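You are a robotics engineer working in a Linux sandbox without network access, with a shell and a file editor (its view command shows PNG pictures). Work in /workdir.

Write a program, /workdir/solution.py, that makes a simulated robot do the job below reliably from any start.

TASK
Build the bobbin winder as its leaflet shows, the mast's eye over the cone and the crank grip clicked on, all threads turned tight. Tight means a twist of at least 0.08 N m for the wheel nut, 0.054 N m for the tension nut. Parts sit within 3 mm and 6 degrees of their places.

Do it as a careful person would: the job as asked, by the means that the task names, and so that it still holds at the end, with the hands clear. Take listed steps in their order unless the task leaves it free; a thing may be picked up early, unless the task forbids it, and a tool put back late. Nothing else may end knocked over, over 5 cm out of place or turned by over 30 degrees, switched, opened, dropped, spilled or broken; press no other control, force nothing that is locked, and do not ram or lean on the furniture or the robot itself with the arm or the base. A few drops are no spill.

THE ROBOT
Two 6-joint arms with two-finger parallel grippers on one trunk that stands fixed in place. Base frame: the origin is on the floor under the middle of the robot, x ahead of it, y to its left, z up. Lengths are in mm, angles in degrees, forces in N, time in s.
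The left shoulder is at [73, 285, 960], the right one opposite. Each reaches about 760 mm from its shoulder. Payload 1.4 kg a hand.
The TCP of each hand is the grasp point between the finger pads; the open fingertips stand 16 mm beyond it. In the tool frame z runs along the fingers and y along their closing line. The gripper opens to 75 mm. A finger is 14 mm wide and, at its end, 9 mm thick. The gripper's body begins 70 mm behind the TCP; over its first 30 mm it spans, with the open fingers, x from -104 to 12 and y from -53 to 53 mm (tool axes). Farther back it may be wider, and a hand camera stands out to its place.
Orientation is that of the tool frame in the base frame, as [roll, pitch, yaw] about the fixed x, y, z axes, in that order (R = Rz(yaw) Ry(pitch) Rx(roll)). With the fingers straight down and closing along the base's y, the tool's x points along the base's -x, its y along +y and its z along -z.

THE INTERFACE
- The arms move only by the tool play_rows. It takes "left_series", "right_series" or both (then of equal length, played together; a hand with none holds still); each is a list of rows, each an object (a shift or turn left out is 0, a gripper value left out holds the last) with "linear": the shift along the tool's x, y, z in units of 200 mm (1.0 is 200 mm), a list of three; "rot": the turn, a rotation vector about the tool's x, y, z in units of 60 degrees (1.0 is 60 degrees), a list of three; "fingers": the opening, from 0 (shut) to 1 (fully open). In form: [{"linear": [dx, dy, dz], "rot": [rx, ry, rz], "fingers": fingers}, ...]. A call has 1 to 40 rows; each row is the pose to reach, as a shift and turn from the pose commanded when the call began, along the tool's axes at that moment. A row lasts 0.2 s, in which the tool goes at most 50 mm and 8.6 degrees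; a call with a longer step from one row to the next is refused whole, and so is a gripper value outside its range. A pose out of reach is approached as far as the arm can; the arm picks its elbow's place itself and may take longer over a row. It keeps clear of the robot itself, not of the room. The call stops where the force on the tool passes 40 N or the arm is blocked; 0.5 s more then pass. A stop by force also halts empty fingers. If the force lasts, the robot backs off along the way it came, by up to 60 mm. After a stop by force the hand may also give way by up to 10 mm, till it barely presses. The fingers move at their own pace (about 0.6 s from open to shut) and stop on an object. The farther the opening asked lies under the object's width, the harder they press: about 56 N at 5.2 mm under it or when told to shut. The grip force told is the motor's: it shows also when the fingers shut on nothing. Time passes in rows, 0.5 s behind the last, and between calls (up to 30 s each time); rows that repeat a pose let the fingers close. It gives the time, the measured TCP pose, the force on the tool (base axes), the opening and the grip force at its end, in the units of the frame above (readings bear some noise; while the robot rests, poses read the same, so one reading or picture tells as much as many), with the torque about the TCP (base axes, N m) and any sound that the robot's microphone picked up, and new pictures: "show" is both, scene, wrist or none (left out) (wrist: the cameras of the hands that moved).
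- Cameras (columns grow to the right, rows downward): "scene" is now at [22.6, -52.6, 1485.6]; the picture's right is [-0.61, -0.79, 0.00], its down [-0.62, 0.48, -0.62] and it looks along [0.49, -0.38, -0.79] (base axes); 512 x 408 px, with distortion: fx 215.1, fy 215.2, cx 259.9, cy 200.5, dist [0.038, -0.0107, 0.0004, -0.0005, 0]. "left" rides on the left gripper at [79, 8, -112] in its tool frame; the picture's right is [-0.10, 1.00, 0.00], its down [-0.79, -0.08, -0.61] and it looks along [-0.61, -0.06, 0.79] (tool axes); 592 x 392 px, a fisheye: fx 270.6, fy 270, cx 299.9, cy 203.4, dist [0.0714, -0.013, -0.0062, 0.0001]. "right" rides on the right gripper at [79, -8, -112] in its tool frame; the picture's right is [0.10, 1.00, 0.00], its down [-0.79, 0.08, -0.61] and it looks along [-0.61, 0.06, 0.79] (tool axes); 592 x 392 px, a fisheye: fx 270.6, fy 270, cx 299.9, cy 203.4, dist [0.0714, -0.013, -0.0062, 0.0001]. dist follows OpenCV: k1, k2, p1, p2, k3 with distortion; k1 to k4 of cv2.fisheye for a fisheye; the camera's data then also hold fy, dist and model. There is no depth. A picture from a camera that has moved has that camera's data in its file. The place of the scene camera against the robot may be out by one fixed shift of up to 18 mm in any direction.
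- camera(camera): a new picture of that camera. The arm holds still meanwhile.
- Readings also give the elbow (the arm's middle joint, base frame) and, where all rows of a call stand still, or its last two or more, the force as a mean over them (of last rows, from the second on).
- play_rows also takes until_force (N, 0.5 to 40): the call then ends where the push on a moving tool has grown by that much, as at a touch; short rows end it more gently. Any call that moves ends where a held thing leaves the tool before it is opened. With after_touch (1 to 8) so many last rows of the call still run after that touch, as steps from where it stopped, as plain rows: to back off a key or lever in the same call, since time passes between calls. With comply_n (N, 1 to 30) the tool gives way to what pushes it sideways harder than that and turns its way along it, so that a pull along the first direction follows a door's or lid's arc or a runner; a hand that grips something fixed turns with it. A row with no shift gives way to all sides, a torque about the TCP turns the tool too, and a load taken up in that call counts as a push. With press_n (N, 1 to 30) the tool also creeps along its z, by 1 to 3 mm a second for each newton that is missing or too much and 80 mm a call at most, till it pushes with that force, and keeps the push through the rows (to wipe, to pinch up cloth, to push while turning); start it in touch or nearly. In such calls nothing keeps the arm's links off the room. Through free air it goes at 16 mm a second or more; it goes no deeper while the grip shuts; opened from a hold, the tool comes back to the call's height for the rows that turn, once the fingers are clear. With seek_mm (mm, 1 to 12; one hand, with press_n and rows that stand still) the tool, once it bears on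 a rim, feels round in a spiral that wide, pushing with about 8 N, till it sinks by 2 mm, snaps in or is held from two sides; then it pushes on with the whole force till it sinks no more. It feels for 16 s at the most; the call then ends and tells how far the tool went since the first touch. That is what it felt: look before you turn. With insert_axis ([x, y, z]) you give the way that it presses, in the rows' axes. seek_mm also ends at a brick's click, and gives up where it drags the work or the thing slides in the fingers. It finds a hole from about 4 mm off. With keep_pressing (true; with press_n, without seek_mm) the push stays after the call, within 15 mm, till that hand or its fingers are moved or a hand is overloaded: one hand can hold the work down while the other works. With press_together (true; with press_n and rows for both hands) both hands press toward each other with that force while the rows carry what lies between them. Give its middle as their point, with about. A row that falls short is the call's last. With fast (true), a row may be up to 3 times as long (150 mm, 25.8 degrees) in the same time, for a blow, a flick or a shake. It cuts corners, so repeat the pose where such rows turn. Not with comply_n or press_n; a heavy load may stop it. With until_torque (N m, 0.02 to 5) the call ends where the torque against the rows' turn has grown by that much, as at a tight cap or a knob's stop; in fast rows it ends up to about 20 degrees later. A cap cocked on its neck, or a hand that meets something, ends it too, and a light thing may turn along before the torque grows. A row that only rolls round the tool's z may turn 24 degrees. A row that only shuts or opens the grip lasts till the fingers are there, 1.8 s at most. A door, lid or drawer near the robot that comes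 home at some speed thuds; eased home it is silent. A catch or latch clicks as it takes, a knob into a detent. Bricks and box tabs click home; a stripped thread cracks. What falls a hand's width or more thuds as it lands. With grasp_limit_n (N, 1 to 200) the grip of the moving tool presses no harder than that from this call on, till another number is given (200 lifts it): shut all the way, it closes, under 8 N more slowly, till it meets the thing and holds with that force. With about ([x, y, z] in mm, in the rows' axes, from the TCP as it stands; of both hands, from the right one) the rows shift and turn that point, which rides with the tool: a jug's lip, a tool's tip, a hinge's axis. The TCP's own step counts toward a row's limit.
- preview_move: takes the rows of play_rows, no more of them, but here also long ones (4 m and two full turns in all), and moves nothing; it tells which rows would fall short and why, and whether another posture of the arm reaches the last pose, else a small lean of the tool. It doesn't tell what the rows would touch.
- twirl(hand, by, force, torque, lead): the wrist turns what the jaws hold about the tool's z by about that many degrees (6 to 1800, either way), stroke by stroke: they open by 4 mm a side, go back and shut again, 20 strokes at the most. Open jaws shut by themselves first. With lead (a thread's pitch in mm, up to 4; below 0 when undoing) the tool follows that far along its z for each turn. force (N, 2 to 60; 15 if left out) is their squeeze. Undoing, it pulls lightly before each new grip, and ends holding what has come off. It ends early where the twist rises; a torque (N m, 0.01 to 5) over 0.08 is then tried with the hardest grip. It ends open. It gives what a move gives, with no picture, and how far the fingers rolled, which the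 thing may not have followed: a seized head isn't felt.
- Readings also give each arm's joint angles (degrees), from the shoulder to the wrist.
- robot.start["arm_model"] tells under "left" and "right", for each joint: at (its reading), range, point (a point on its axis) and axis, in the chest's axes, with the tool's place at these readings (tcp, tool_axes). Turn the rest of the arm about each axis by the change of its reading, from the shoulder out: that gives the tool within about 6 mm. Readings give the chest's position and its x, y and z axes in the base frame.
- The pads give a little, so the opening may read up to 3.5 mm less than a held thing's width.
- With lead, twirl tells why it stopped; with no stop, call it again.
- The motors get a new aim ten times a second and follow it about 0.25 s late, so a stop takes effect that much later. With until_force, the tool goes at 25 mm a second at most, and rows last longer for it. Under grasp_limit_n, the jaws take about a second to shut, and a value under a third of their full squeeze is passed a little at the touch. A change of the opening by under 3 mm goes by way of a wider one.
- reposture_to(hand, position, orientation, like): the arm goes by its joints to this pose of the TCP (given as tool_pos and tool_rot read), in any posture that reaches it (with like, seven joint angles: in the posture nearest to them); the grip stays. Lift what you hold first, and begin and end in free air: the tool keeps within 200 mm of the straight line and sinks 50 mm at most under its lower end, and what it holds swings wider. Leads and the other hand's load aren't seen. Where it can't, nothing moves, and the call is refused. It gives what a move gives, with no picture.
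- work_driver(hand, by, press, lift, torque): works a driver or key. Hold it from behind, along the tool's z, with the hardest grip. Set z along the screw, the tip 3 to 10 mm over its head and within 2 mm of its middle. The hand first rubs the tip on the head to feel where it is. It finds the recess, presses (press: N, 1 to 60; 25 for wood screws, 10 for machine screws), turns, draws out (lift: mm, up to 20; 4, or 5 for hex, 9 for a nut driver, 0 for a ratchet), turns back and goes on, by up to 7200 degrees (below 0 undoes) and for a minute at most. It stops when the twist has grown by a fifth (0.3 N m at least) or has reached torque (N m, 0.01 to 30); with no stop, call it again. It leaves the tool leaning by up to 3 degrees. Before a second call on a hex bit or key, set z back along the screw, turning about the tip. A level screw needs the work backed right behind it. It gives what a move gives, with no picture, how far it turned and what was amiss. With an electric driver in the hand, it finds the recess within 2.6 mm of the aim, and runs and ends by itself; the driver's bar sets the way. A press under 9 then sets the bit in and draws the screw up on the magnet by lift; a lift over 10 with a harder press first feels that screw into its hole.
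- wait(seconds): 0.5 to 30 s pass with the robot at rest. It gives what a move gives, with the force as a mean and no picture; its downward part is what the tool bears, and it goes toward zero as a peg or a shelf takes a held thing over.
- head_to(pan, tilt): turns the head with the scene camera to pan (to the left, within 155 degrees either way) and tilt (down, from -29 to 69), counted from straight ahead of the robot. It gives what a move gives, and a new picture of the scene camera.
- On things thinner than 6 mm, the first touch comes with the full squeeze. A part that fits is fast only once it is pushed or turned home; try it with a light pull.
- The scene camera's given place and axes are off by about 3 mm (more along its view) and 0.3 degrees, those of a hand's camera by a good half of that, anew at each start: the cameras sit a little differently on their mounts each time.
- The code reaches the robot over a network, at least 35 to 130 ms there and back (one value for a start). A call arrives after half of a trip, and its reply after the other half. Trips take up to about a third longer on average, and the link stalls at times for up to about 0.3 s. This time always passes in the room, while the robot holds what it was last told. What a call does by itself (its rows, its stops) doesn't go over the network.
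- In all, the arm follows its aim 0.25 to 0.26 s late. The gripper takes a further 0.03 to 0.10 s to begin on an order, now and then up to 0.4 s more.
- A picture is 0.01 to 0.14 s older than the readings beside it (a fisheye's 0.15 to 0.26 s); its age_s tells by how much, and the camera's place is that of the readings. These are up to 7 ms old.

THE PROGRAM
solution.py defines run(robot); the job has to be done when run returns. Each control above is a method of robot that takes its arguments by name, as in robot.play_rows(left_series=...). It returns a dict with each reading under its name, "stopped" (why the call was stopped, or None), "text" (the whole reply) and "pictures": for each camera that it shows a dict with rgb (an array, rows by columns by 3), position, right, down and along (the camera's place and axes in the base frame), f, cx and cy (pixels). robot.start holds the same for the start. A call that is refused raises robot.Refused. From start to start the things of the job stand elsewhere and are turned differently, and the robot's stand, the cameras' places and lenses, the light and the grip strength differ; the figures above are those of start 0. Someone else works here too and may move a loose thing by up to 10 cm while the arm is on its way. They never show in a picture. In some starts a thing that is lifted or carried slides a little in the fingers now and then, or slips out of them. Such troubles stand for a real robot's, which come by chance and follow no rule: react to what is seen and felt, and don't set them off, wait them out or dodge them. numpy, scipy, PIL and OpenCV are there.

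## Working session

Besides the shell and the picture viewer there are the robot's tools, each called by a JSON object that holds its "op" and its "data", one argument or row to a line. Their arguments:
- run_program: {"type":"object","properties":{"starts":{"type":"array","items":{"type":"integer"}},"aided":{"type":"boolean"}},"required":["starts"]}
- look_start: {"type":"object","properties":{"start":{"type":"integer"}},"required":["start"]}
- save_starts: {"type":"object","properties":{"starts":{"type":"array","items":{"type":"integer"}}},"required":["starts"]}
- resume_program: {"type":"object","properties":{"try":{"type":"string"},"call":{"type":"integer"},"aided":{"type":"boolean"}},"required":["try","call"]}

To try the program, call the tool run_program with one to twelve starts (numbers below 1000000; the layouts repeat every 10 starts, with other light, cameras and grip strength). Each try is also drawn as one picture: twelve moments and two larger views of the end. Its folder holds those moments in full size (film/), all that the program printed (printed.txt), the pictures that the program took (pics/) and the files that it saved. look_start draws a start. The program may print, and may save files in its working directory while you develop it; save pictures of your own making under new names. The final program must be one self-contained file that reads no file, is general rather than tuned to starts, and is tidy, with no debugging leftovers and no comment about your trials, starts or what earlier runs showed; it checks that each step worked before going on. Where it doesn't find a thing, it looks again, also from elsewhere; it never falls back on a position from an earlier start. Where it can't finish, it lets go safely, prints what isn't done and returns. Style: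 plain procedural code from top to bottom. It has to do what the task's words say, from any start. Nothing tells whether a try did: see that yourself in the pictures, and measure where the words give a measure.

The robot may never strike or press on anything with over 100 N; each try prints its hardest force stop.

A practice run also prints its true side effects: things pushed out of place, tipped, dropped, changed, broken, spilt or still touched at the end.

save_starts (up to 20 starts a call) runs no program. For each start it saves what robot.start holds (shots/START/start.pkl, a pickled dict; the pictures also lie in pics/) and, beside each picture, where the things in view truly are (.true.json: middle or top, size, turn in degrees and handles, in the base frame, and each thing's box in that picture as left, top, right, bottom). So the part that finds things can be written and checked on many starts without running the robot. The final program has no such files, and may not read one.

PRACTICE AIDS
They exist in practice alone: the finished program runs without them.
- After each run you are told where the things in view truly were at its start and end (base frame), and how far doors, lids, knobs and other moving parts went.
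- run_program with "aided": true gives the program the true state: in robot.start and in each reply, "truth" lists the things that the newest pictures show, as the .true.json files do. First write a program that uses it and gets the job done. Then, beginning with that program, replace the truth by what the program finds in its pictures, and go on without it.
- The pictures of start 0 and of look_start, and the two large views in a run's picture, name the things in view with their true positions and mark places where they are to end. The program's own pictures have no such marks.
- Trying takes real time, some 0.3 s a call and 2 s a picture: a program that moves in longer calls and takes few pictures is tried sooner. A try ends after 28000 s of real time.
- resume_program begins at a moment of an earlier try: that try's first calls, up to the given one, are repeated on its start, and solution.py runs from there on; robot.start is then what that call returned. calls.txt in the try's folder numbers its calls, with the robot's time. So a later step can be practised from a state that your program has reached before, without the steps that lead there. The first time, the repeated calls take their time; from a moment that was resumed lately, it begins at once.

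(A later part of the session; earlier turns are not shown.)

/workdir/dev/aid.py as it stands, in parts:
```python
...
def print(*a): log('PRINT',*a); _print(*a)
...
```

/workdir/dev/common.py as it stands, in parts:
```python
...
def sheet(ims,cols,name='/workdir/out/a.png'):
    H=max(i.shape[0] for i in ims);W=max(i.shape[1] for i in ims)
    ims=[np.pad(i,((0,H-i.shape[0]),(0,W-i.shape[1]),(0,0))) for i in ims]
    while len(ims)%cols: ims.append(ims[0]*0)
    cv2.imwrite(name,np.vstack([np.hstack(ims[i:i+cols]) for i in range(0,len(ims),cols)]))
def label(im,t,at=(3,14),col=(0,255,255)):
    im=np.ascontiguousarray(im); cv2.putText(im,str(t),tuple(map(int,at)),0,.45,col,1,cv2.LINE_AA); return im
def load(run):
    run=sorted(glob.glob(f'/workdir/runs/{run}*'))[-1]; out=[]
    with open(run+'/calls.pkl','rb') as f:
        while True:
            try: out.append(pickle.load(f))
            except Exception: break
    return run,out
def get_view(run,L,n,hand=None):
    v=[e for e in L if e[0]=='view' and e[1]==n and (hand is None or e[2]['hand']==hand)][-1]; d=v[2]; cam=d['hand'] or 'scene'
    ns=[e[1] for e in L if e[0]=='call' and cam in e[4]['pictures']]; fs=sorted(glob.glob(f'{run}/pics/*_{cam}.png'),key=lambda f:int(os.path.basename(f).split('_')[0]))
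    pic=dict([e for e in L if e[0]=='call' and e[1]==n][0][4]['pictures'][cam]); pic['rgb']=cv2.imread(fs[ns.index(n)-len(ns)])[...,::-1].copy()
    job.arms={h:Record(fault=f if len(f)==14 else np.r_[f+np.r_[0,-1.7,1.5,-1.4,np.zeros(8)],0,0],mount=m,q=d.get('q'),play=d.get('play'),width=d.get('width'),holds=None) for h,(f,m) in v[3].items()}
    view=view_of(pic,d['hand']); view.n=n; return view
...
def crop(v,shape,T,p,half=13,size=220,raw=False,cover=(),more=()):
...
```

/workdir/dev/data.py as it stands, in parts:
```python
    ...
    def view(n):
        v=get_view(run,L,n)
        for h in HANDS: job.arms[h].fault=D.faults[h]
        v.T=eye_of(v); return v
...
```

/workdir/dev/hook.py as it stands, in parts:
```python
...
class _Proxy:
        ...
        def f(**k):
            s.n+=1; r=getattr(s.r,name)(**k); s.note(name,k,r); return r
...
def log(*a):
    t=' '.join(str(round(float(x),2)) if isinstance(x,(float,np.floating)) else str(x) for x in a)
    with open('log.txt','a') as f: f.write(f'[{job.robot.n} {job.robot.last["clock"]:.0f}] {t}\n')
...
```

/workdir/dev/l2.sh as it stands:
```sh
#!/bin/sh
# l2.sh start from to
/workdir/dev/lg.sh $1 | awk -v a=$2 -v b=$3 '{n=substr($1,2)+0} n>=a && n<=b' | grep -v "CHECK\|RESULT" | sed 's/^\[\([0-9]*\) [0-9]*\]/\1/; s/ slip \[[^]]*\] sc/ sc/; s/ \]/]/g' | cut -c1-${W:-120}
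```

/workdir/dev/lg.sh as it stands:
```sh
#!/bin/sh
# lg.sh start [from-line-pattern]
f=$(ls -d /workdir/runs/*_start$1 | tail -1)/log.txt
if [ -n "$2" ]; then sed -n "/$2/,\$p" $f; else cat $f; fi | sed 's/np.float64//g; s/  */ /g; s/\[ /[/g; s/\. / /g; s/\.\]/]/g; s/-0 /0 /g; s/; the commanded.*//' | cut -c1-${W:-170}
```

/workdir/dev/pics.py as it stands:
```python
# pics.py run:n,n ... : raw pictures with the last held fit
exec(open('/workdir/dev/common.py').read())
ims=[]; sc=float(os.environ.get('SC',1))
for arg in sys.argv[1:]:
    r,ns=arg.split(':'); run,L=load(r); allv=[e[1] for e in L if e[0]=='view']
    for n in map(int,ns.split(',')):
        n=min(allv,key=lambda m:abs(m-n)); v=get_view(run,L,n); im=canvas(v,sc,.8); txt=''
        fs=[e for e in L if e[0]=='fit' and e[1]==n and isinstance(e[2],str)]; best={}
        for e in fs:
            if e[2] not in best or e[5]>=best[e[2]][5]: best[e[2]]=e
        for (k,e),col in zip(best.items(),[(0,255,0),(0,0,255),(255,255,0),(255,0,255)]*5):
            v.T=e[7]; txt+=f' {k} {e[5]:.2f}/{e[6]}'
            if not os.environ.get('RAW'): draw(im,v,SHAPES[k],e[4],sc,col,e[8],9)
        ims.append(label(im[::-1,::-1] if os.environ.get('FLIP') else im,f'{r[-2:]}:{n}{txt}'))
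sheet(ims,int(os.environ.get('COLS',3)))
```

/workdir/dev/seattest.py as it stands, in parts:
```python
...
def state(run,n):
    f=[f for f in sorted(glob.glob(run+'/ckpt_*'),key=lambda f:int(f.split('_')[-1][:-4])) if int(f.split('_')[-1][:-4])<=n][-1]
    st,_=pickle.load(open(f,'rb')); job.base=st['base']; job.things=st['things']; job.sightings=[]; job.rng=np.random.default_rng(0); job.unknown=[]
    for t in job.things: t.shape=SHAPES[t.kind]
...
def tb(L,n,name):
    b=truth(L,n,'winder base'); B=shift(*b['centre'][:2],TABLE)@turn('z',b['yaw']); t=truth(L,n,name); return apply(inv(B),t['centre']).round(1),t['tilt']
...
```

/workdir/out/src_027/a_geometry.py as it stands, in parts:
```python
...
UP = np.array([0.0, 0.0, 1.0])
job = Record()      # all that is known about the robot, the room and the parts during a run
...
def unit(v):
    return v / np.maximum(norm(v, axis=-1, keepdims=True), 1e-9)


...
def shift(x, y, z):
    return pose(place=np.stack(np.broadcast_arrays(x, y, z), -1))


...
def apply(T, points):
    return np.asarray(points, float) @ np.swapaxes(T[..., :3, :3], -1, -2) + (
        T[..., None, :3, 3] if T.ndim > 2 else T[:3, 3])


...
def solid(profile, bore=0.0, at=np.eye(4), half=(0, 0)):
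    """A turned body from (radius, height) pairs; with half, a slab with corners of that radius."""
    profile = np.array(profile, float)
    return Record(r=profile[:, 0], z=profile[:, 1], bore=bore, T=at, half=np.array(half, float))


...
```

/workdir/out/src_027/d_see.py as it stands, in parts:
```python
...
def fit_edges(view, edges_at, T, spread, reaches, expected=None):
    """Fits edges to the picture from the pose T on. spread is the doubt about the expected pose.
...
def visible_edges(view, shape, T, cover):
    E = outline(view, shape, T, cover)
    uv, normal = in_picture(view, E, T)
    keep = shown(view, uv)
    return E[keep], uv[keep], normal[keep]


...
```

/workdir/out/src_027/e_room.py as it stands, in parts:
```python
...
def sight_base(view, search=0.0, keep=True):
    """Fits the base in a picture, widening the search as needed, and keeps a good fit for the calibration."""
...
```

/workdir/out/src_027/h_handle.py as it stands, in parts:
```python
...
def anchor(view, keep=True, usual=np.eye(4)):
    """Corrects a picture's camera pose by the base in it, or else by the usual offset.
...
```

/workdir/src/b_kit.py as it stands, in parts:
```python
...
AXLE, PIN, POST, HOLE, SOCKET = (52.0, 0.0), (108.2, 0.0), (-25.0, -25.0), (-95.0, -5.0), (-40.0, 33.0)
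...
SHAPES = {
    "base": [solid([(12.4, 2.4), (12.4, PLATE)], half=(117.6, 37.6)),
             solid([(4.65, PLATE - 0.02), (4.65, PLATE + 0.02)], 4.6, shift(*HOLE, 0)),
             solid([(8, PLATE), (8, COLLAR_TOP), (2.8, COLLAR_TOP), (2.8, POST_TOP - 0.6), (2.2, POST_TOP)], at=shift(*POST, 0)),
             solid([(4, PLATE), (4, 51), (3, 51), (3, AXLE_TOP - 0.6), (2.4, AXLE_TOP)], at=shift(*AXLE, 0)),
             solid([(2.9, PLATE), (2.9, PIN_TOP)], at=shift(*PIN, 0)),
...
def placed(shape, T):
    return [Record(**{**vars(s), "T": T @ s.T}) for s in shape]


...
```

View /workdir/out/a.png

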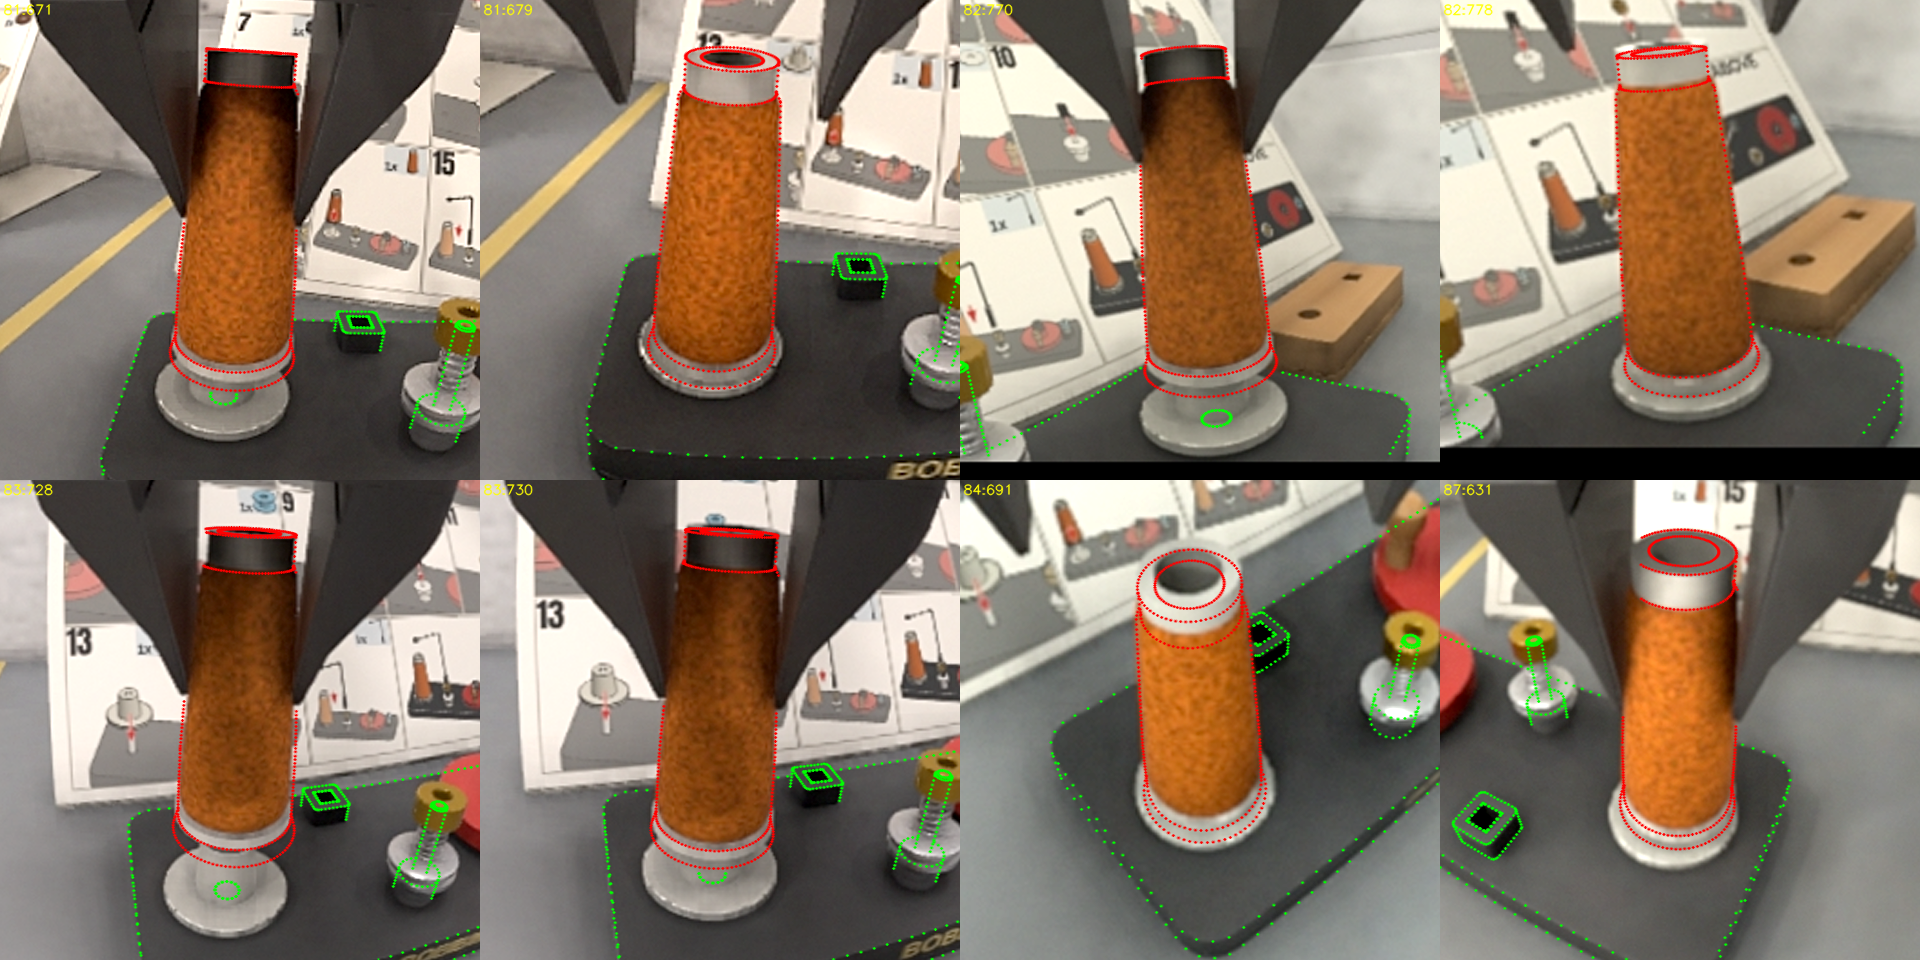

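```bash
cd /workdir; cat > dev/conetest2.py <<'E'
exec(open('/workdir/dev/seattest.py').read().split("if __name__")[0])
def chroma(view):
    r,_,b=np.moveaxis(view.rgb.astype(np.float32),2,0); c=(60+250*np.clip((r-b)/(r+b+15),0,0.75)); return Record(**{**vars(view),'rgb':np.dstack([c,0*c+150,0*c+150])})
make=lambda P:[solid([(P['r1'],P['z1']),(P['ra'],30),(P['rb'],60),(P['r2'],P['z2']-2.5),(P['r3'],P['z2'])])]
P=dict(r1=18.5,z1=5.5,ra=17.55,rb=15.4,r2=13.75,z2=86.2,r3=12.4)
ims=[]; items=[]
for s in ('027_start81','027_start82','027_start83','027_start84','027_start85','027_start87'):
    run,L=load(s); lines=open(run+'/log.txt').read().split('\n'); i=[k for k,l in enumerate(lines) if 'STEP cone' in l][0]; j=[k for k,l in enumerate(lines) if 'STEP mast' in l][0]
    ns=[(int(l[1:].split()[0]),l.split()[2]) for l in lines[i:j] if ' touch ' in l or ' seated ' in l][-6:]
    for n,what in ns:
        es=[e for e in L if e[0]=='fit' and e[2]=='cone' and e[1]<=n]; e=es[-1]; n=e[1]; state(run,n); v=get_view(run,L,n)
        cone=[t for t in job.things if t.kind=='cone'][0]; cone.T=e[4]; rel=inv(e[7])@e[4]
        b=sight_base(v,keep=False); anchor(v,False); T=v.T@rel
        if what=='seated' : T=job.base.T@shift(*HOLE,24)
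        cover=placed(SHAPES['cone'][:0],T)+[solid([(12.3,86.3),(12.3,95)],at=T)]
        cv=chroma(v); ray=unit(T[:3,3]+48*UP-v.T[:3,3]); fs=[fit_edges(cv,lambda at:visible_edges(cv,make(P),at,()),shift(*a*ray)@T,(1,1,.1,3,3,3),(9,6,4,3,2,2),T) for a in (0,)]; f=max(fs,key=lambda f:f.score); c,tilt=tb(L,n,'winding cone')
        err=apply(inv(job.base.T)@f.T,(0,0,47.5))-c; old=apply(inv(job.base.T)@T,(0,0,47.5))-c; r=inv(job.base.T)[:3,:3]@ray
        print(s[-2:],n,what,'base',round(b.score,2),b.count,'sc',np.round([f.score for f in fs],2),'err',err.round(1),'along',round(err@r,1),'old',old.round(1))
        if (s[-2:],n) in (('81',671),('81',679),('82',770),('82',778),('83',728),('83',730),('84',691),('87',631)): cv.rgb=cv.rgb[...,[0,0,0]]; ims.append(label(crop(cv,make(P),f.T,(0,0,40),half=72,size=400),f'{s[-2:]}:{n}'))
sheet(ims,4)
E
timeout 550 python dev/conetest2.py
```

```text
81 667 touch base 0.84 177 sc [0.53] err [ 0.3  2.  -1.4] along 2.3 old [ 0.2 -1.9 -1.2]
81 669 touch base 0.81 196 sc [0.53] err [-0.1  2.7 -1.1] along 2.9 old [-0.2 -1.6 -0.5]
81 671 touch base 0.84 251 sc [0.58] err [-0.3  3.4  0.1] along 3.2 old [-0.4 -0.5  0.9]
81 673 touch base 0.83 288 sc [0.55] err [ 0.1  2.4 -0.6] along 2.5 old [-0.  -0.6 -0.2]
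81 675 touch base 0.7 285 sc [0.56] err [ 0.8  2.8 -1.7] along 3.2 old [ 0.5 -1.2 -1.2]
81 679 seated base 0.85 268 sc [0.65] err [ 0.7  1.  -0.5] along 1.1 old [ 0.8 -0.1 -0.5]
82 766 touch base 0.57 23 sc [0.62] err [-0.3  0.8 -0.1] along -0.2 old [ 3.8  4.1 -0.6]
82 768 touch base 0.7 40 sc [0.41] err [2.5 2.6 0.4] along -3.5 old [4.4 3.6 0.3]
82 770 touch base 0.76 55 sc [0.46] err [2.9 2.5 0.3] along -3.8 old [4.8 3.4 0.2]
82 772 touch base 0.72 79 sc [0.62] err [0.  0.2 0.9] along -0.3 old [4.2 3.3 0.4]
82 774 touch base 0.67 93 sc [0.63] err [ 0.1 -0.   0.2] along -0.1 old [ 4.9  3.6 -0.3]
82 778 seated base 0.69 58 sc [0.61] err [-0.4  0.2 -0.2] along 0.3 old [ 3.2  2.5 -0.5]
83 726 touch base 0.83 247 sc [0.53] err [ 0.7  1.2 -0.4] along 1.3 old [-0.9 -4.1  0.2]
83 728 touch base 0.86 271 sc [0.56] err [ 0.8  1.1 -0.6] along 1.4 old [-0.5 -3.6 -0.6]
83 730 touch base 0.82 291 sc [0.58] err [-0.   0.4 -0.2] along 0.4 old [-1.4 -4.3 -0.5]
83 732 touch base 0.83 303 sc [0.53] err [ 0.7  0.8 -0.9] along 1.3 old [-0.7 -4.1 -0.6]
83 734 touch base 0.81 303 sc [0.49] err [ 0.9  1.  -1.2] along 1.6 old [-0.7 -4.4 -0.8]
83 785 seated base 0.81 298 sc [0.75] err [-0.8 -0.4 -0.9] along 0.9 old [-2.  -4.  -0.5]
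84 676 touch base 0.83 108 sc [0.68] err [-1.2  0.2  0.6] along -0.8 old [-1.5 -0.2  0.5]
84 678 touch base 0.83 112 sc [0.67] err [-0.7 -0.7  0.1] along -0.9 old [-1.1 -1.2 -0.1]
84 680 touch base 0.86 143 sc [0.66] err [-0.6  0.8  0.1] along 0.1 old [-1.   0.4 -0.1]
84 682 touch base 0.82 170 sc [0.67] err [-0.5  0.5  1.2] along -0.2 old [-1.   0.1  1. ]
84 684 touch base 0.78 176 sc [0.67] err [-0.1  0.1  0.3] along 0.0 old [-0.6 -0.3  0. ]
84 691 seated base 0.76 197 sc [0.44] err [-0.2  0.9  1. ] along -0.4 old [-1.7 -1.5 -0.5]
85 778 touch base 0.88 181 sc [0.67] err [ 0.6  0.6 -0.4] along 0.9 old [ 0.  -0.8  0.1]
85 780 touch base 0.61 196 sc [0.68] err [1.6 1.5 0.3] along 1.9 old [ 0.9 -0.1 -0. ]
85 782 touch base 0.61 233 sc [0.68] err [ 1.   1.6 -0.9] along 2.1 old [ 0.3  0.  -0.9]
85 784 touch base 0.87 254 sc [0.65] err [1.4 0.9 0.3] along 1.3 old [ 0.7 -0.7  0.3]
85 786 touch base 0.65 253 sc [0.64] err [ 1.2  1.  -0.6] along 1.6 old [ 0.5 -0.6 -0.6]
85 790 seated base 0.83 246 sc [0.59] err [ 1.3  0.7 -1. ] along 1.5 old [ 0.5 -0.1 -0.5]
87 625 touch base 0.73 319 sc [0.57] err [ 0.3 -1.8  0.3] along 1.1 old [-0.5 -0.2  0.9]
87 627 touch base 0.71 330 sc [0.52] err [ 0.7 -2.  -0.6] along 2.0 old [-0.1  0.2  0.6]
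87 629 touch base 0.7 336 sc [0.52] err [ 0.5 -2.8 -1.2] along 2.9 old [-0.6 -0.   0.7]
87 631 touch base 0.71 328 sc [0.46] err [ 0.6 -1.6 -0.4] along 1.5 old [-0.5  0.7  0.8]
87 633 touch base 0.71 331 sc [0.42] err [ 0.7 -2.  -0.7] along 2.1 old [-0.3  0.3  0.5]
87 637 seated base 0.73 307 sc [0.46] err [-0.2 -0.2  1.8] along -1.3 old [ 0.2 -0.3 -0.5]
```

View /workdir/out/a.png

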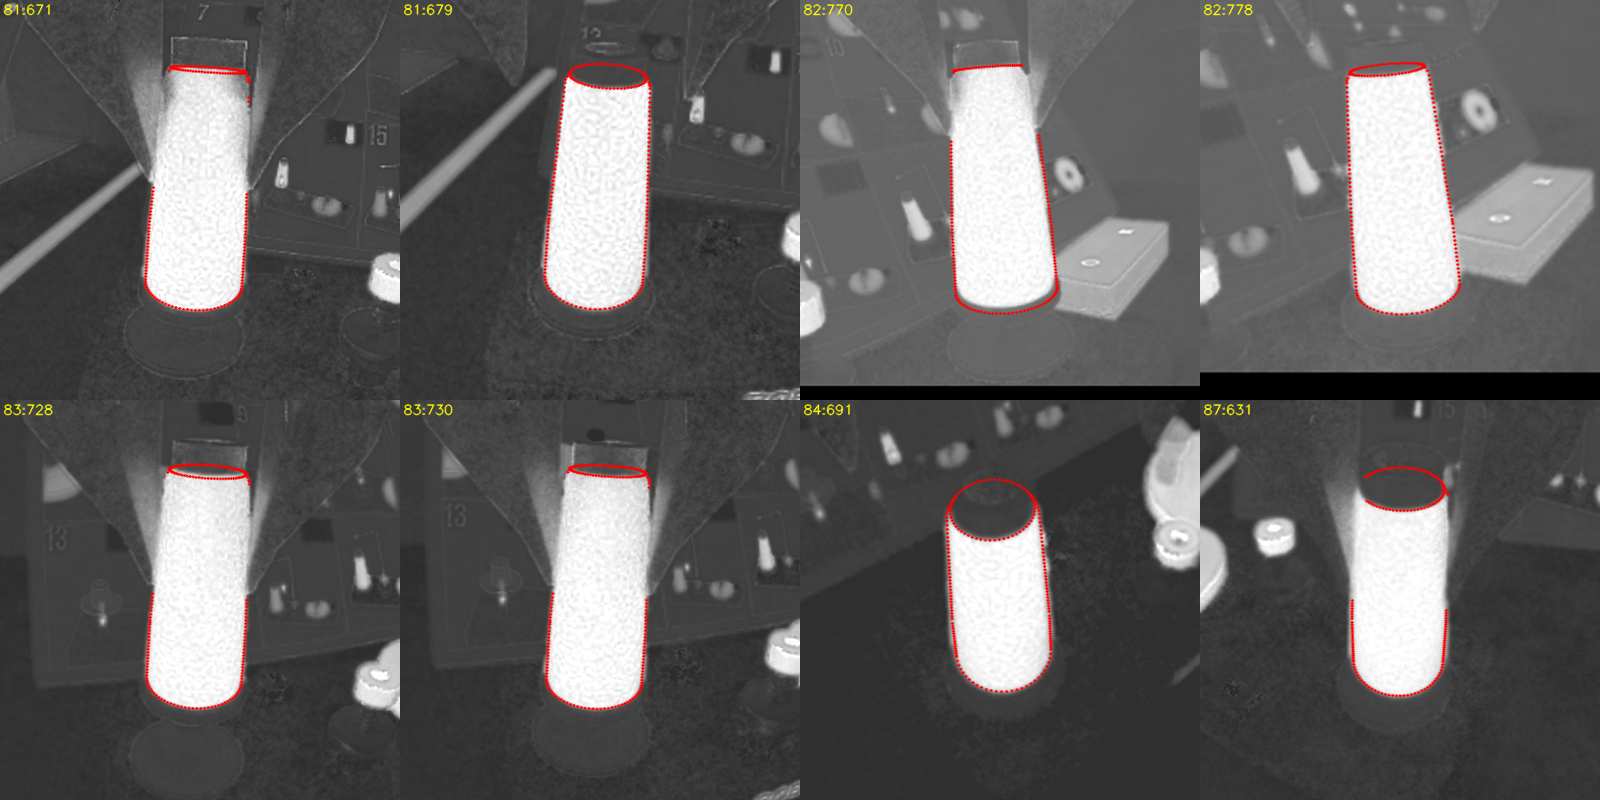

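```bash
cd /workdir; W=130 dev/l2.sh 86 440 522; echo; W=130 dev/l2.sh 88 337 364; echo;  W=130 dev/l2.sh 83 654 690; echo; W=130 dev/l2.sh 89 582 660; grep -E " find " runs/027_start89/log.txt | head -20 | cut -c1-90
```

```text
440 seated True 1 seen [-0.3 -0.2 0.1] true [0.2 0.1 -4.5 0]
440 STEP spring 0
443 see spring insp 0.63 0.55 [0 0.5 0.1]
443 pick spring left tilt 30 at [1 4 21]
446 see spring pick 0.64 0.5 [0.3 0 0.2]
450 see spring pick 0.63 0.17 [-2.4 2 -0.5]
454 see spring pick 0.58 0.24 [-1.3 0.7 -0.7]
458 see spring pick 0.61 0.2 [-0.5 1.3 -0.5]
462 picked w 10.1 sc 0.3 slip [0.2 0 0 0.5 0 0] err [6.5 1.4 0.6 0]
462 work yaw 130.0 stroke 0.0 tilt 30
465 near [0.7 -1.3 14.8] true [5.7 2 15.8 0] sc 0.4 0.68
467 near [-0.3 0.2 4.4] true [4.8 4.1 5.8 1] sc 0.54 0.65
469 push 4 [-3.2 -2.4 -2.5]
469 in? False [-3.2 -2.4 -2.5]
470 touch [-1.9 -2.7 -1.3] true [3.7 1.1 -0.2 1] sc 0.46 0.68
471 rub [0.4 0.5] 2.0 [0.9 -0.3 -3.7]
471 in? True [0.9 -0.3 -3.7]
474 push 4 [1.9 -1.4 -22.9]
475 touch [3 -0.2 -22.1] true [8.5 2.3 -22.2 1] sc 0.52 0.63
475 lowered True
485 seated False 3 seen [0.1 0.1 18.2] true [9.2 3 0 0]
488 STEP spring 1
488 pick spring left tilt 15 at [0 2 21]
491 see spring pick 0.56 0.37 [-0.2 -2.1 0.1]
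493 see spring pick 0.47 0.26 [-2.5 0.6 -1.3]
495 see spring pick 0.45 0.22 [-0.4 0.1 -0.3]
497 see spring pick 0.42 0.26 [-0.6 0.1 -0.1]
498 PRINT Trying the spring again: the fingers missed the spring
504 STEP spring 2
504 pick spring left tilt 15 at [0 2 21]
507 see spring pick 0.58 0.34 [0 -2 0.3]
509 see spring pick 0.43 0.21 [0.8 1.9 -0.2]
513 see spring pick 0.42 0.19 [-1.2 -0.7 -0.7]
514 PRINT Trying the spring again: the fingers missed the spring
520 STEP spring 3
520 pick spring left tilt 15 at [0 2 21]

337 STEP spindle 0
342 see spindle insp 0.89 0.72 [-0.8 0 0.1]
342 pick spindle left tilt 45 at [5 4 28]
345 see spindle pick 0.64 0.12 [0.7 2.1 0]
345 PRINT Trying the spindle again: the spindle isn't where it was
351 STEP spindle 1
354 see spindle insp 0.89 0.75 [-0.5 -0.1 0]
354 pick spindle left tilt 45 at [5 4 28]
357 see spindle pick 0.55 0.12 [1.6 1 -0.4]
357 PRINT Trying the spindle again: the spindle isn't where it was
363 STEP spindle 2

654 seated True 1 seen [-0.8 -0.2 0.6] true [-1 1 0 0]
654 STEP cone 0
657 see cone insp 0.58 0.1 [-2 1 3.1]
660 see cone insp 0.57 0.7 [3.1 -5.1 0.2]
660 pick cone right tilt -30 at [4 1 62]
663 see cone pick 0.64 0.14 [-4.5 3.3 3.6]
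663 PRINT Trying the cone again: the cone isn't where it was
669 STEP cone 1
672 see cone insp 0.72 0.13 [-3.8 4.9 4]
675 see cone insp 0.65 0.64 [-1.8 3.5 1.5]
675 pick cone right tilt -30 at [4 1 62]
678 see cone pick 0.7 0.12 [-2.8 -0.3 3.6]
678 PRINT Trying the cone again: the cone isn't where it was
684 STEP cone 2
687 see cone insp 0.75 0.12 [-2.3 0.5 3.7]
690 see cone insp 0.65 0.66 [0.3 0.6 1.8]
690 pick cone right tilt -30 at [4 1 62]

582 seated True 1 seen [0 -0.1 0] true [-0.5 -0.5 0 0]
582 STEP rod 0
582 FIND AGAIN rod
606 takeover moved [-0.1 -0.4 1 -0.6 0.1 0.1] 3.8
610 find block True 8 [-565.3 -51.8 -53.9 90]
616 find rod False 10 
616 PRINT Trying the rod again: the rod was not found
622 STEP rod 1
622 FIND AGAIN rod
642 find block True 6 [-56.6 -14.3 -54 90]
650 find rod False 8 
650 PRINT Trying the rod again: the rod was not found
656 STEP rod 2
656 FIND AGAIN rod
[65 103]  find wheel True 8 [-0.1 -0.8 -0.1  0. ]
[65 103]  find cone True 8 [ 0.1 -1.1  0.4  0. ]
[65 103]  find board True 8 [-326.1 -173.2  -54.    90. ]
[65 103]  find block True 8 [-55.7 -15.6 -54.   90. ]
[73 129]  find rod False 10 
[73 129]  find washer True 10 [-3.2 -2.7 -0.5  0. ]
[73 129]  find disc True 10 [-0.5 -0.4 -0.5  0. ]
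[73 129]  find disc True 10 [-0.9 -0.8 -0.5  0. ]
[73 129]  find seat True 10 [ 1.1 -1.   0.   0. ]
[73 129]  find crank grip True 10 [-2.7 -1.7 -0.   0. ]
[73 129]  find bobbin True 10 [ 0.3 -0.2  0.   0. ]
[73 129]  find tension nut True 10 [-0.3 -1.1  0.   0. ]
[73 129]  find tyre True 10 [-0.9 -2.9 -0.4  0. ]
[73 129]  find wheel nut True 10 [-1.7 -1.6 -0.5  0. ]
[73 129]  find mast True 10 [ 0.7 -1.8 -1.7 90. ]
[73 129]  find spindle True 10 [-0.9 -0.9 -0.5  0. ]
[78 154]  find spring True 11 [-0.  -0.6  0.   0. ]
[610 1227]  find block True 8 [-565.3  -51.8  -53.9   90. ]
[616 1238]  find rod False 10 
[642 1276]  find block True 6 [-56.6 -14.3 -54.   90. ]
```

```bash
cd /workdir; cat > dev/crop.py <<'E'
# crop.py run:kind:n,n ... : crops round the last (or best) fit of that kind
exec(open('/workdir/dev/common.py').read())
ims=[]; size=int(os.environ.get('SIZE',380))
for arg in sys.argv[1:]:
    r,kind,ns=arg.split(':'); run,L=load(r); allv=[e[1] for e in L if e[0]=='view']
    for n in map(int,ns.split(',')):
        fs=[e for e in L if e[0]=='fit' and e[2]==kind]; n=min([e[1] for e in fs],key=lambda m:abs(m-n)); fs=[e for e in fs if e[1]==n]; e=max(fs,key=lambda e:e[5]) if os.environ.get('BEST') else fs[-1]
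        v=get_view(run,L,n); v.T=e[7]; sh=SHAPES[kind]; top=sh[0].z[-1] if kind!='mast' else 155
        ims.append(label(crop(v,sh,e[4],(0,0,top/2),half=float(os.environ.get('HALF',0)) or max(top,2*sh[0].r.max()+2*sh[0].half.max())*.6+14,size=size,cover=e[8],raw=bool(os.environ.get('RAW'))),f'{r[-2:]}:{n} {e[5]:.2f}/{e[6]}'))
sheet(ims,int(os.environ.get('COLS',5)))
E
python dev/crop.py 027_start86:spring:443,446,450,454,458,462,467,475,491,497 027_start88:spindle:342,345 027_start83:cone:663 027_start89:block:56,642 && echo ok
```

```text
ok
```

View /workdir/out/a.png

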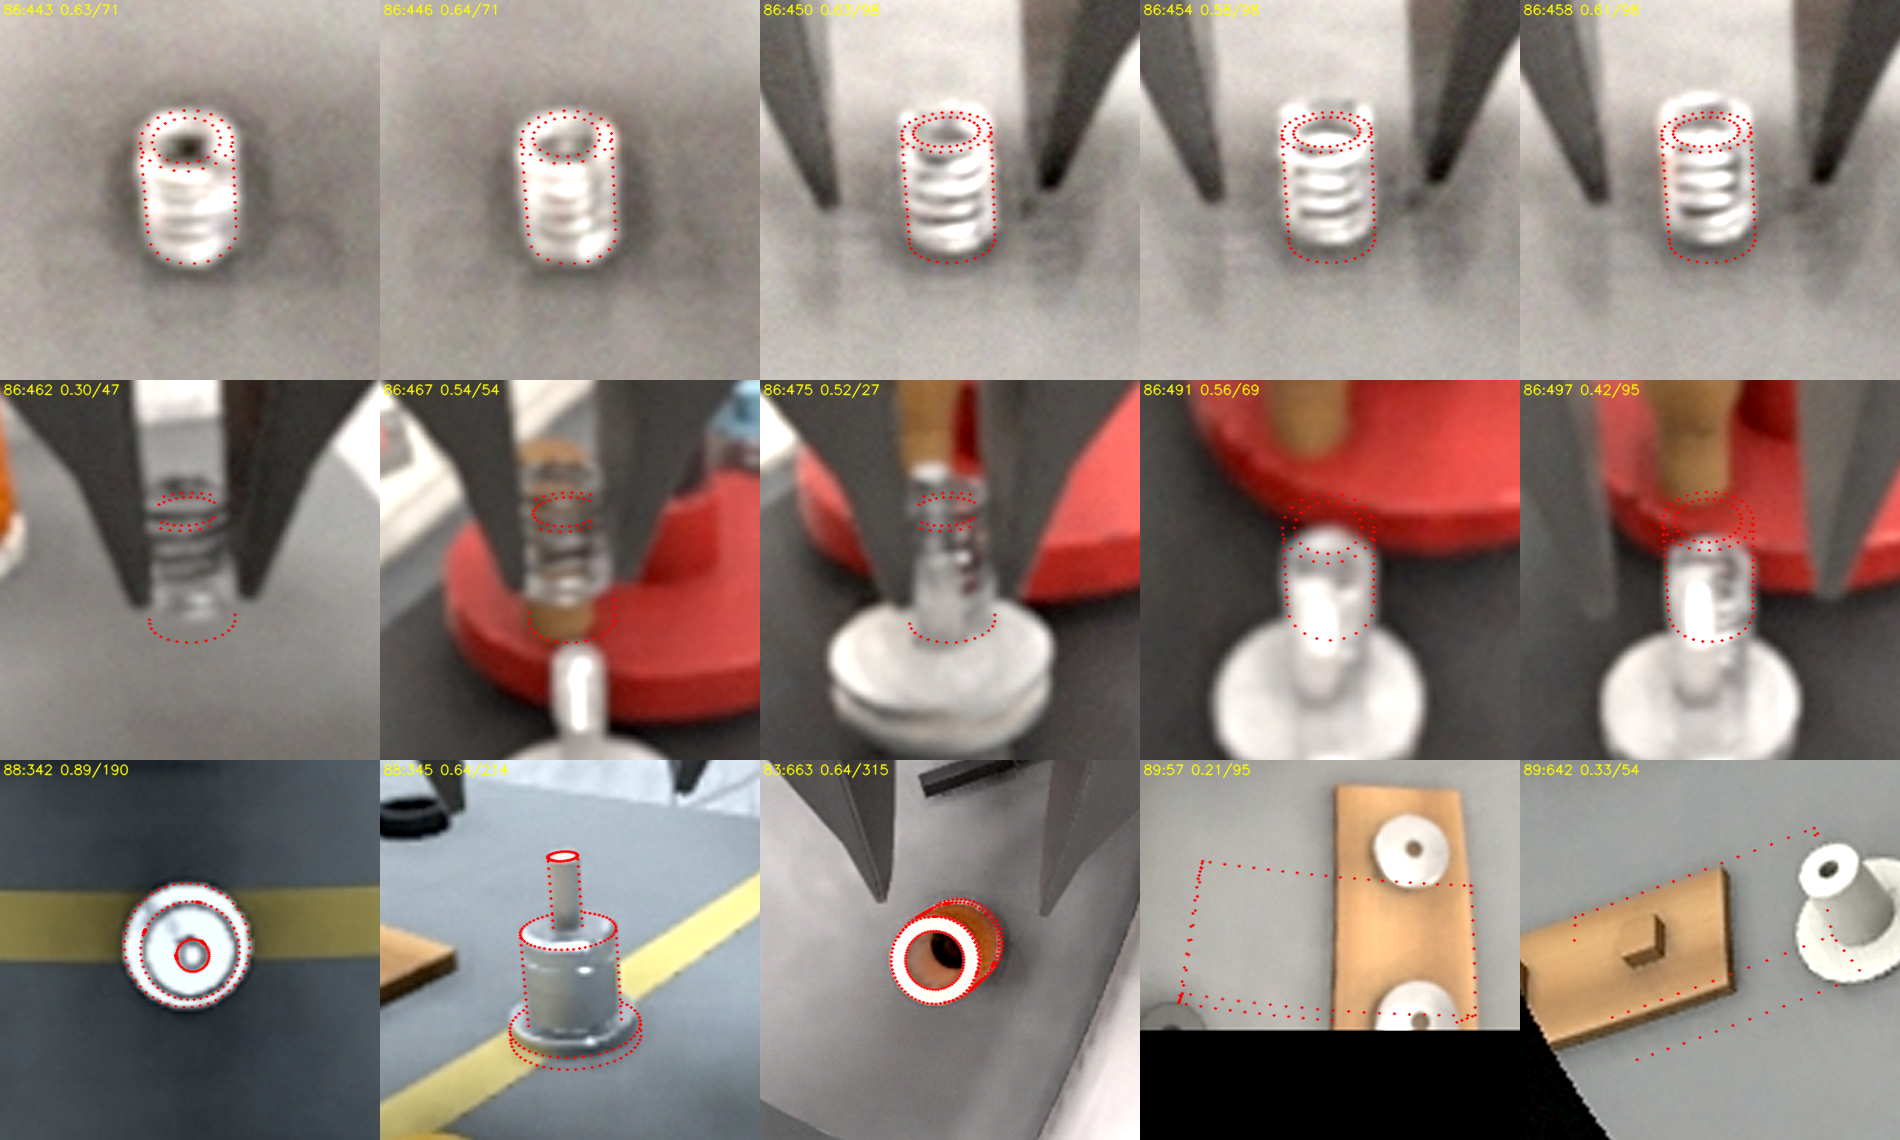

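```bash
cd /workdir; W=130 dev/l2.sh 85 276 312;  W=130 dev/l2.sh 85 579 792 | grep -v "takeover\|push\| in? "; python - <<'E'
exec(open('/workdir/dev/common.py').read())
run,L=load('027_start89')
print([(e[1],round(e[5],2),e[6],e[4][:3,3].round(0)) for e in L if e[0]=='fit' and e[2]=='rod'][:14])
E
RAW=1 SC=1.2 python dev/pics.py 027_start85:690,703,712,729,745,756,759 027_start89:69,73
```

```text
276 seated True 1 seen [-0.6 -0.2 -0.7] true [-0.7 0 0.5 0]
276 STEP tyre 0
281 see tyre insp 0.55 0.75 [-5 1.4 -3.7]
281 pick tyre right tilt 50 at [-6 3 18]
282 takeover moved [0 0.8 -0.8 0.7 -0.1 0] 5.3
284 see tyre pick 0.14 0.13 [3.8 -7.4 0.5]
284 PRINT Trying the tyre again: the tyre isn't where it was
292 STEP tyre 1
293 takeover moved [0 0 -0.4 0.2 0 0] 1.7
297 see tyre insp 0.5 0.7 [4.4 0.4 0.3]
297 pick tyre right tilt 50 at [-6 3 18]
300 see tyre pick 0.8 0.75 [2.6 2.6 0.2]
304 see tyre pick 0.5 0.7 [1 1.9 0.2]
307 picked w 24.8 sc 0.59 slip [-0.2 0.2 0 0.5 0.2 2] err [-0.4 -5.8 -1.5 1]
579 seated True 1 seen [0.1 -0.1 -0.3] true [0.2 0.8 -0.5 0]
579 STEP seat 0
582 see seat insp 0.81 0.51 [-0.2 3 3.2]
582 pick seat left tilt -10 at [0 -2 27]
585 see seat pick 0.8 0.42 [-0.1 1.1 2.6]
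587 see seat pick 0.68 0.18 [-0.4 0 2.4]
590 picked w 20.1 sc 0.7 slip [0.2 -0.2 0 -0.3 -0.3 0.2] err [1.9 -0.3 -2.6 0]
590 work yaw 140.0 stroke 0.0 tilt -10
593 rod top [-7.3 -4.3 -0.4] true [0.2 0.8 -0.5 0]
593 near [9.3 5.1 33] true [10.3 5 32.4 1] sc 0.72 0.61
595 near [-1.2 -0.7 4.2] true [0.4 0.8 4.4 1] sc 0.7 0.57
597 touch [2.4 0.9 1.9] true [2.6 1.5 0.4 1] sc 0.7 0.62
598 rub [-0.2 0] 2.0 [0.2 1.3 0.9]
599 rub [-0.3 -0.8] 2.7 [0.9 1 0.9]
599 withdraw
606 rod top [-7.3 -4.3 -0.4] true [0.2 0.8 -0.5 0]
606 near [-0.7 1.6 33.2] true [-0.3 1.5 33.4 0] sc 0.71 0.63
609 touch [-0.3 -0.3 1.1] true [-0.3 0.1 0.4 1] sc 0.7 0.56
610 rub [-0.1 0.1] 2.2 [1.2 0.6 0.7]
611 rub [-0.9 -0.3] 2.9 [-1.1 0.4 0.9]
611 withdraw
618 rod top [-7.3 -4.3 -0.4] true [0.2 0.8 -0.5 0]
618 near [-1 2.4 33.5] true [-0.3 1.5 34.4 1] sc 0.7 0.6
621 touch [-1 -0.8 -1.5] true [1.1 0.1 0.4 1] sc 0.69 0.57
622 rub [0.1 0.2] 2.4 [0.8 1.2 -0.8]
623 rub [-0.4 -0.5] 3.1 [0 0.7 -0.8]
623 withdraw
630 rod top [-7.3 -4.3 -0.4] true [0.2 0.8 -0.5 0]
630 near [-0.5 1.9 34.7] true [1.1 2.9 35.4 1] sc 0.7 0.62
633 touch [0.1 0.5 -0.6] true [2.6 1.5 0.4 1] sc 0.68 0.57
634 rub [0.1 0.1] 2.6 [1 0.8 -0.3]
635 rub [-0.6 -0.4] 3.3 [1.3 2.4 -5.5]
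645 touch [-0.1 1.3 -70.4] true [0.2 2.2 -71 1] sc 0.7 0.59
645 lowered True
649 seated True 1 seen [0 0.4 1.1] true [-0.5 1.5 0 0]
649 STEP cone 0
654 see cone insp 0.67 0.7 [1 1.5 1.4]
654 pick cone right tilt 50 at [-5 5 61]
657 see cone pick 0.64 0.74 [-2.8 -0.8 0.8]
660 see cone pick 0.67 0.68 [-1.8 1.5 0.4]
663 see cone pick 0.65 0.64 [-0.3 0.5 0.3]
666 picked w 31.0 sc 0.59 slip [0.6 0.5 0 -0.8 0.5 -0.2] err [2.6 4.2 -1.2 0]
666 work yaw 140.0 stroke 0.0 tilt 50
669 near [1.9 -2.1 13.3] true [1 4.3 13.5 1] sc 0.54 0.85
671 touch [0 0.2 -16.4] true [-1.2 6.4 -16.5 1] sc 0.55 0.84
673 touch [-1.8 0.1 -34.7] true [-2.6 6.4 -34.5 1] sc 0.55 0.83
675 touch [-2.3 5.2 -42.6] true [-3.3 9.9 -42.5 2] sc 0.51 0.85
675 cone lowered False
675 withdraw
683 PRINT Trying the cone again: the cone didn't go on
688 STEP cone 1
688 work yaw 140.0 stroke 0.0 tilt 50
693 near [-0.3 -1.5 16.2] true [-1.2 5 8.5 1] sc 0.38 0.86
695 touch [-1.1 1.7 -16] true [-1.2 6.4 -24.5 0] sc 0.4 0.85
697 touch [1 -3.6 -37.8] true [-0.5 2.9 -45.5 1] sc 0.45 0.83
699 touch [0.1 0.1 -52.1] true [-0.5 5.7 -59.5 1] sc 0.39 0.85
701 touch [-0.9 -1 -59.1] true [-1.2 5 -66.5 1] sc 0.4 0.77
703 touch [-1 1.2 -58.7] true [-1.2 5 -66.5 1] sc 0.41 0.8
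703 cone lowered False
703 withdraw
713 PRINT Trying the cone again: the cone didn't go on
721 laid cone [538 -154 740] err [5.1 7.6 0.5 0]
726 STEP cone 2
729 see cone insp 0.71 0.69 [9.2 1.8 0.3]
729 pick cone left tilt 50 at [0 7 78]
732 see cone pick 0.61 0.72 [1.6 0.8 0.7]
734 see cone pick 0.62 0.79 [1.3 1.3 -0.3]
737 see cone pick 0.65 0.77 [-0.8 -0.5 -0.4]
741 see cone pick 0.48 0.77 [1.2 1.6 -0.2]
745 PRINT Trying the cone again: the cone has left the hand
746 TEXT stopped in row 1 (left hand): the held thing left the tool
751 STEP cone 3
756 see cone insp 0.2 0.26 [-7.8 -5.8 -0.1]
759 see cone insp 0.22 0.24 [-0.1 -2.4 0.1]
759 FIND AGAIN cone
762 find cone True 1 [-0.8 1.5 0.4 0]
762 pick cone left tilt 50 at [0 7 78]
767 see cone pick 0.67 0.72 [0.8 0.5 0.5]
770 see cone pick 0.63 0.77 [1.6 1.4 -0.3]
773 picked w 28.3 sc 0.62 slip [-1.3 -0.7 0 0.5 -1.6 -0.3] err [-2.2 -1.7 0.5 1]
773 work yaw 160.0 stroke 0.0 tilt 49
776 near [-0.6 -0.5 13.3] true [-0.5 0.1 14.5 2] sc 0.54 0.7
778 touch [-1.8 -1.3 -16.3] true [-1.2 -0.7 -16.5 1] sc 0.62 0.88
780 touch [2.1 1.1 -35.5] true [1 1.5 -35.5 0] sc 0.62 0.6
782 touch [-0.1 -0.2 -52.4] true [-0.5 0.1 -51.5 1] sc 0.58 0.86
784 touch [0.3 -0.6 -62.2] true [-0.5 0.1 -62.5 2] sc 0.64 0.86
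786 touch [0.6 -0.4 -67.2] true [0.2 0.8 -66.5 1] sc 0.67 0.87
786 cone lowered True
790 seated True 1 seen [-0.1 -1 0.6] true [-0.5 0.1 0.5 0]
790 STEP mast 0
[(60, np.float64(0.15), 80, array([710.,  -3., 746.])), (65, np.float64(0.27), 40, array([710.,  -5., 746.])), (57, np.float64(0.24), 30, array([710.,  -3., 746.])), (60, np.float64(0.52), 88, array([673.,  32., 746.])), (57, np.float64(0.51), 56, array([674.,  32., 746.])), (65, np.float64(0.52), 64, array([674.,  32., 747.])), (68, np.float64(0.13), 80, array([709.,  -4., 746.])), (60, np.float64(0.15), 80, array([710.,  -3., 746.])), (65, np.float64(0.27), 40, array([710.,  -5., 746.])), (60, np.float64(0.52), 88, array([673.,  32., 746.])), (68, np.float64(0.44), 84, array([673.,  32., 745.])), (57, np.float64(0.51), 56, array([673.,  32., 746.])), (68, np.float64(0.13), 80, array([709.,  -4., 746.])), (60, np.float64(0.15), 80, array([710.,  -3., 746.]))]
```

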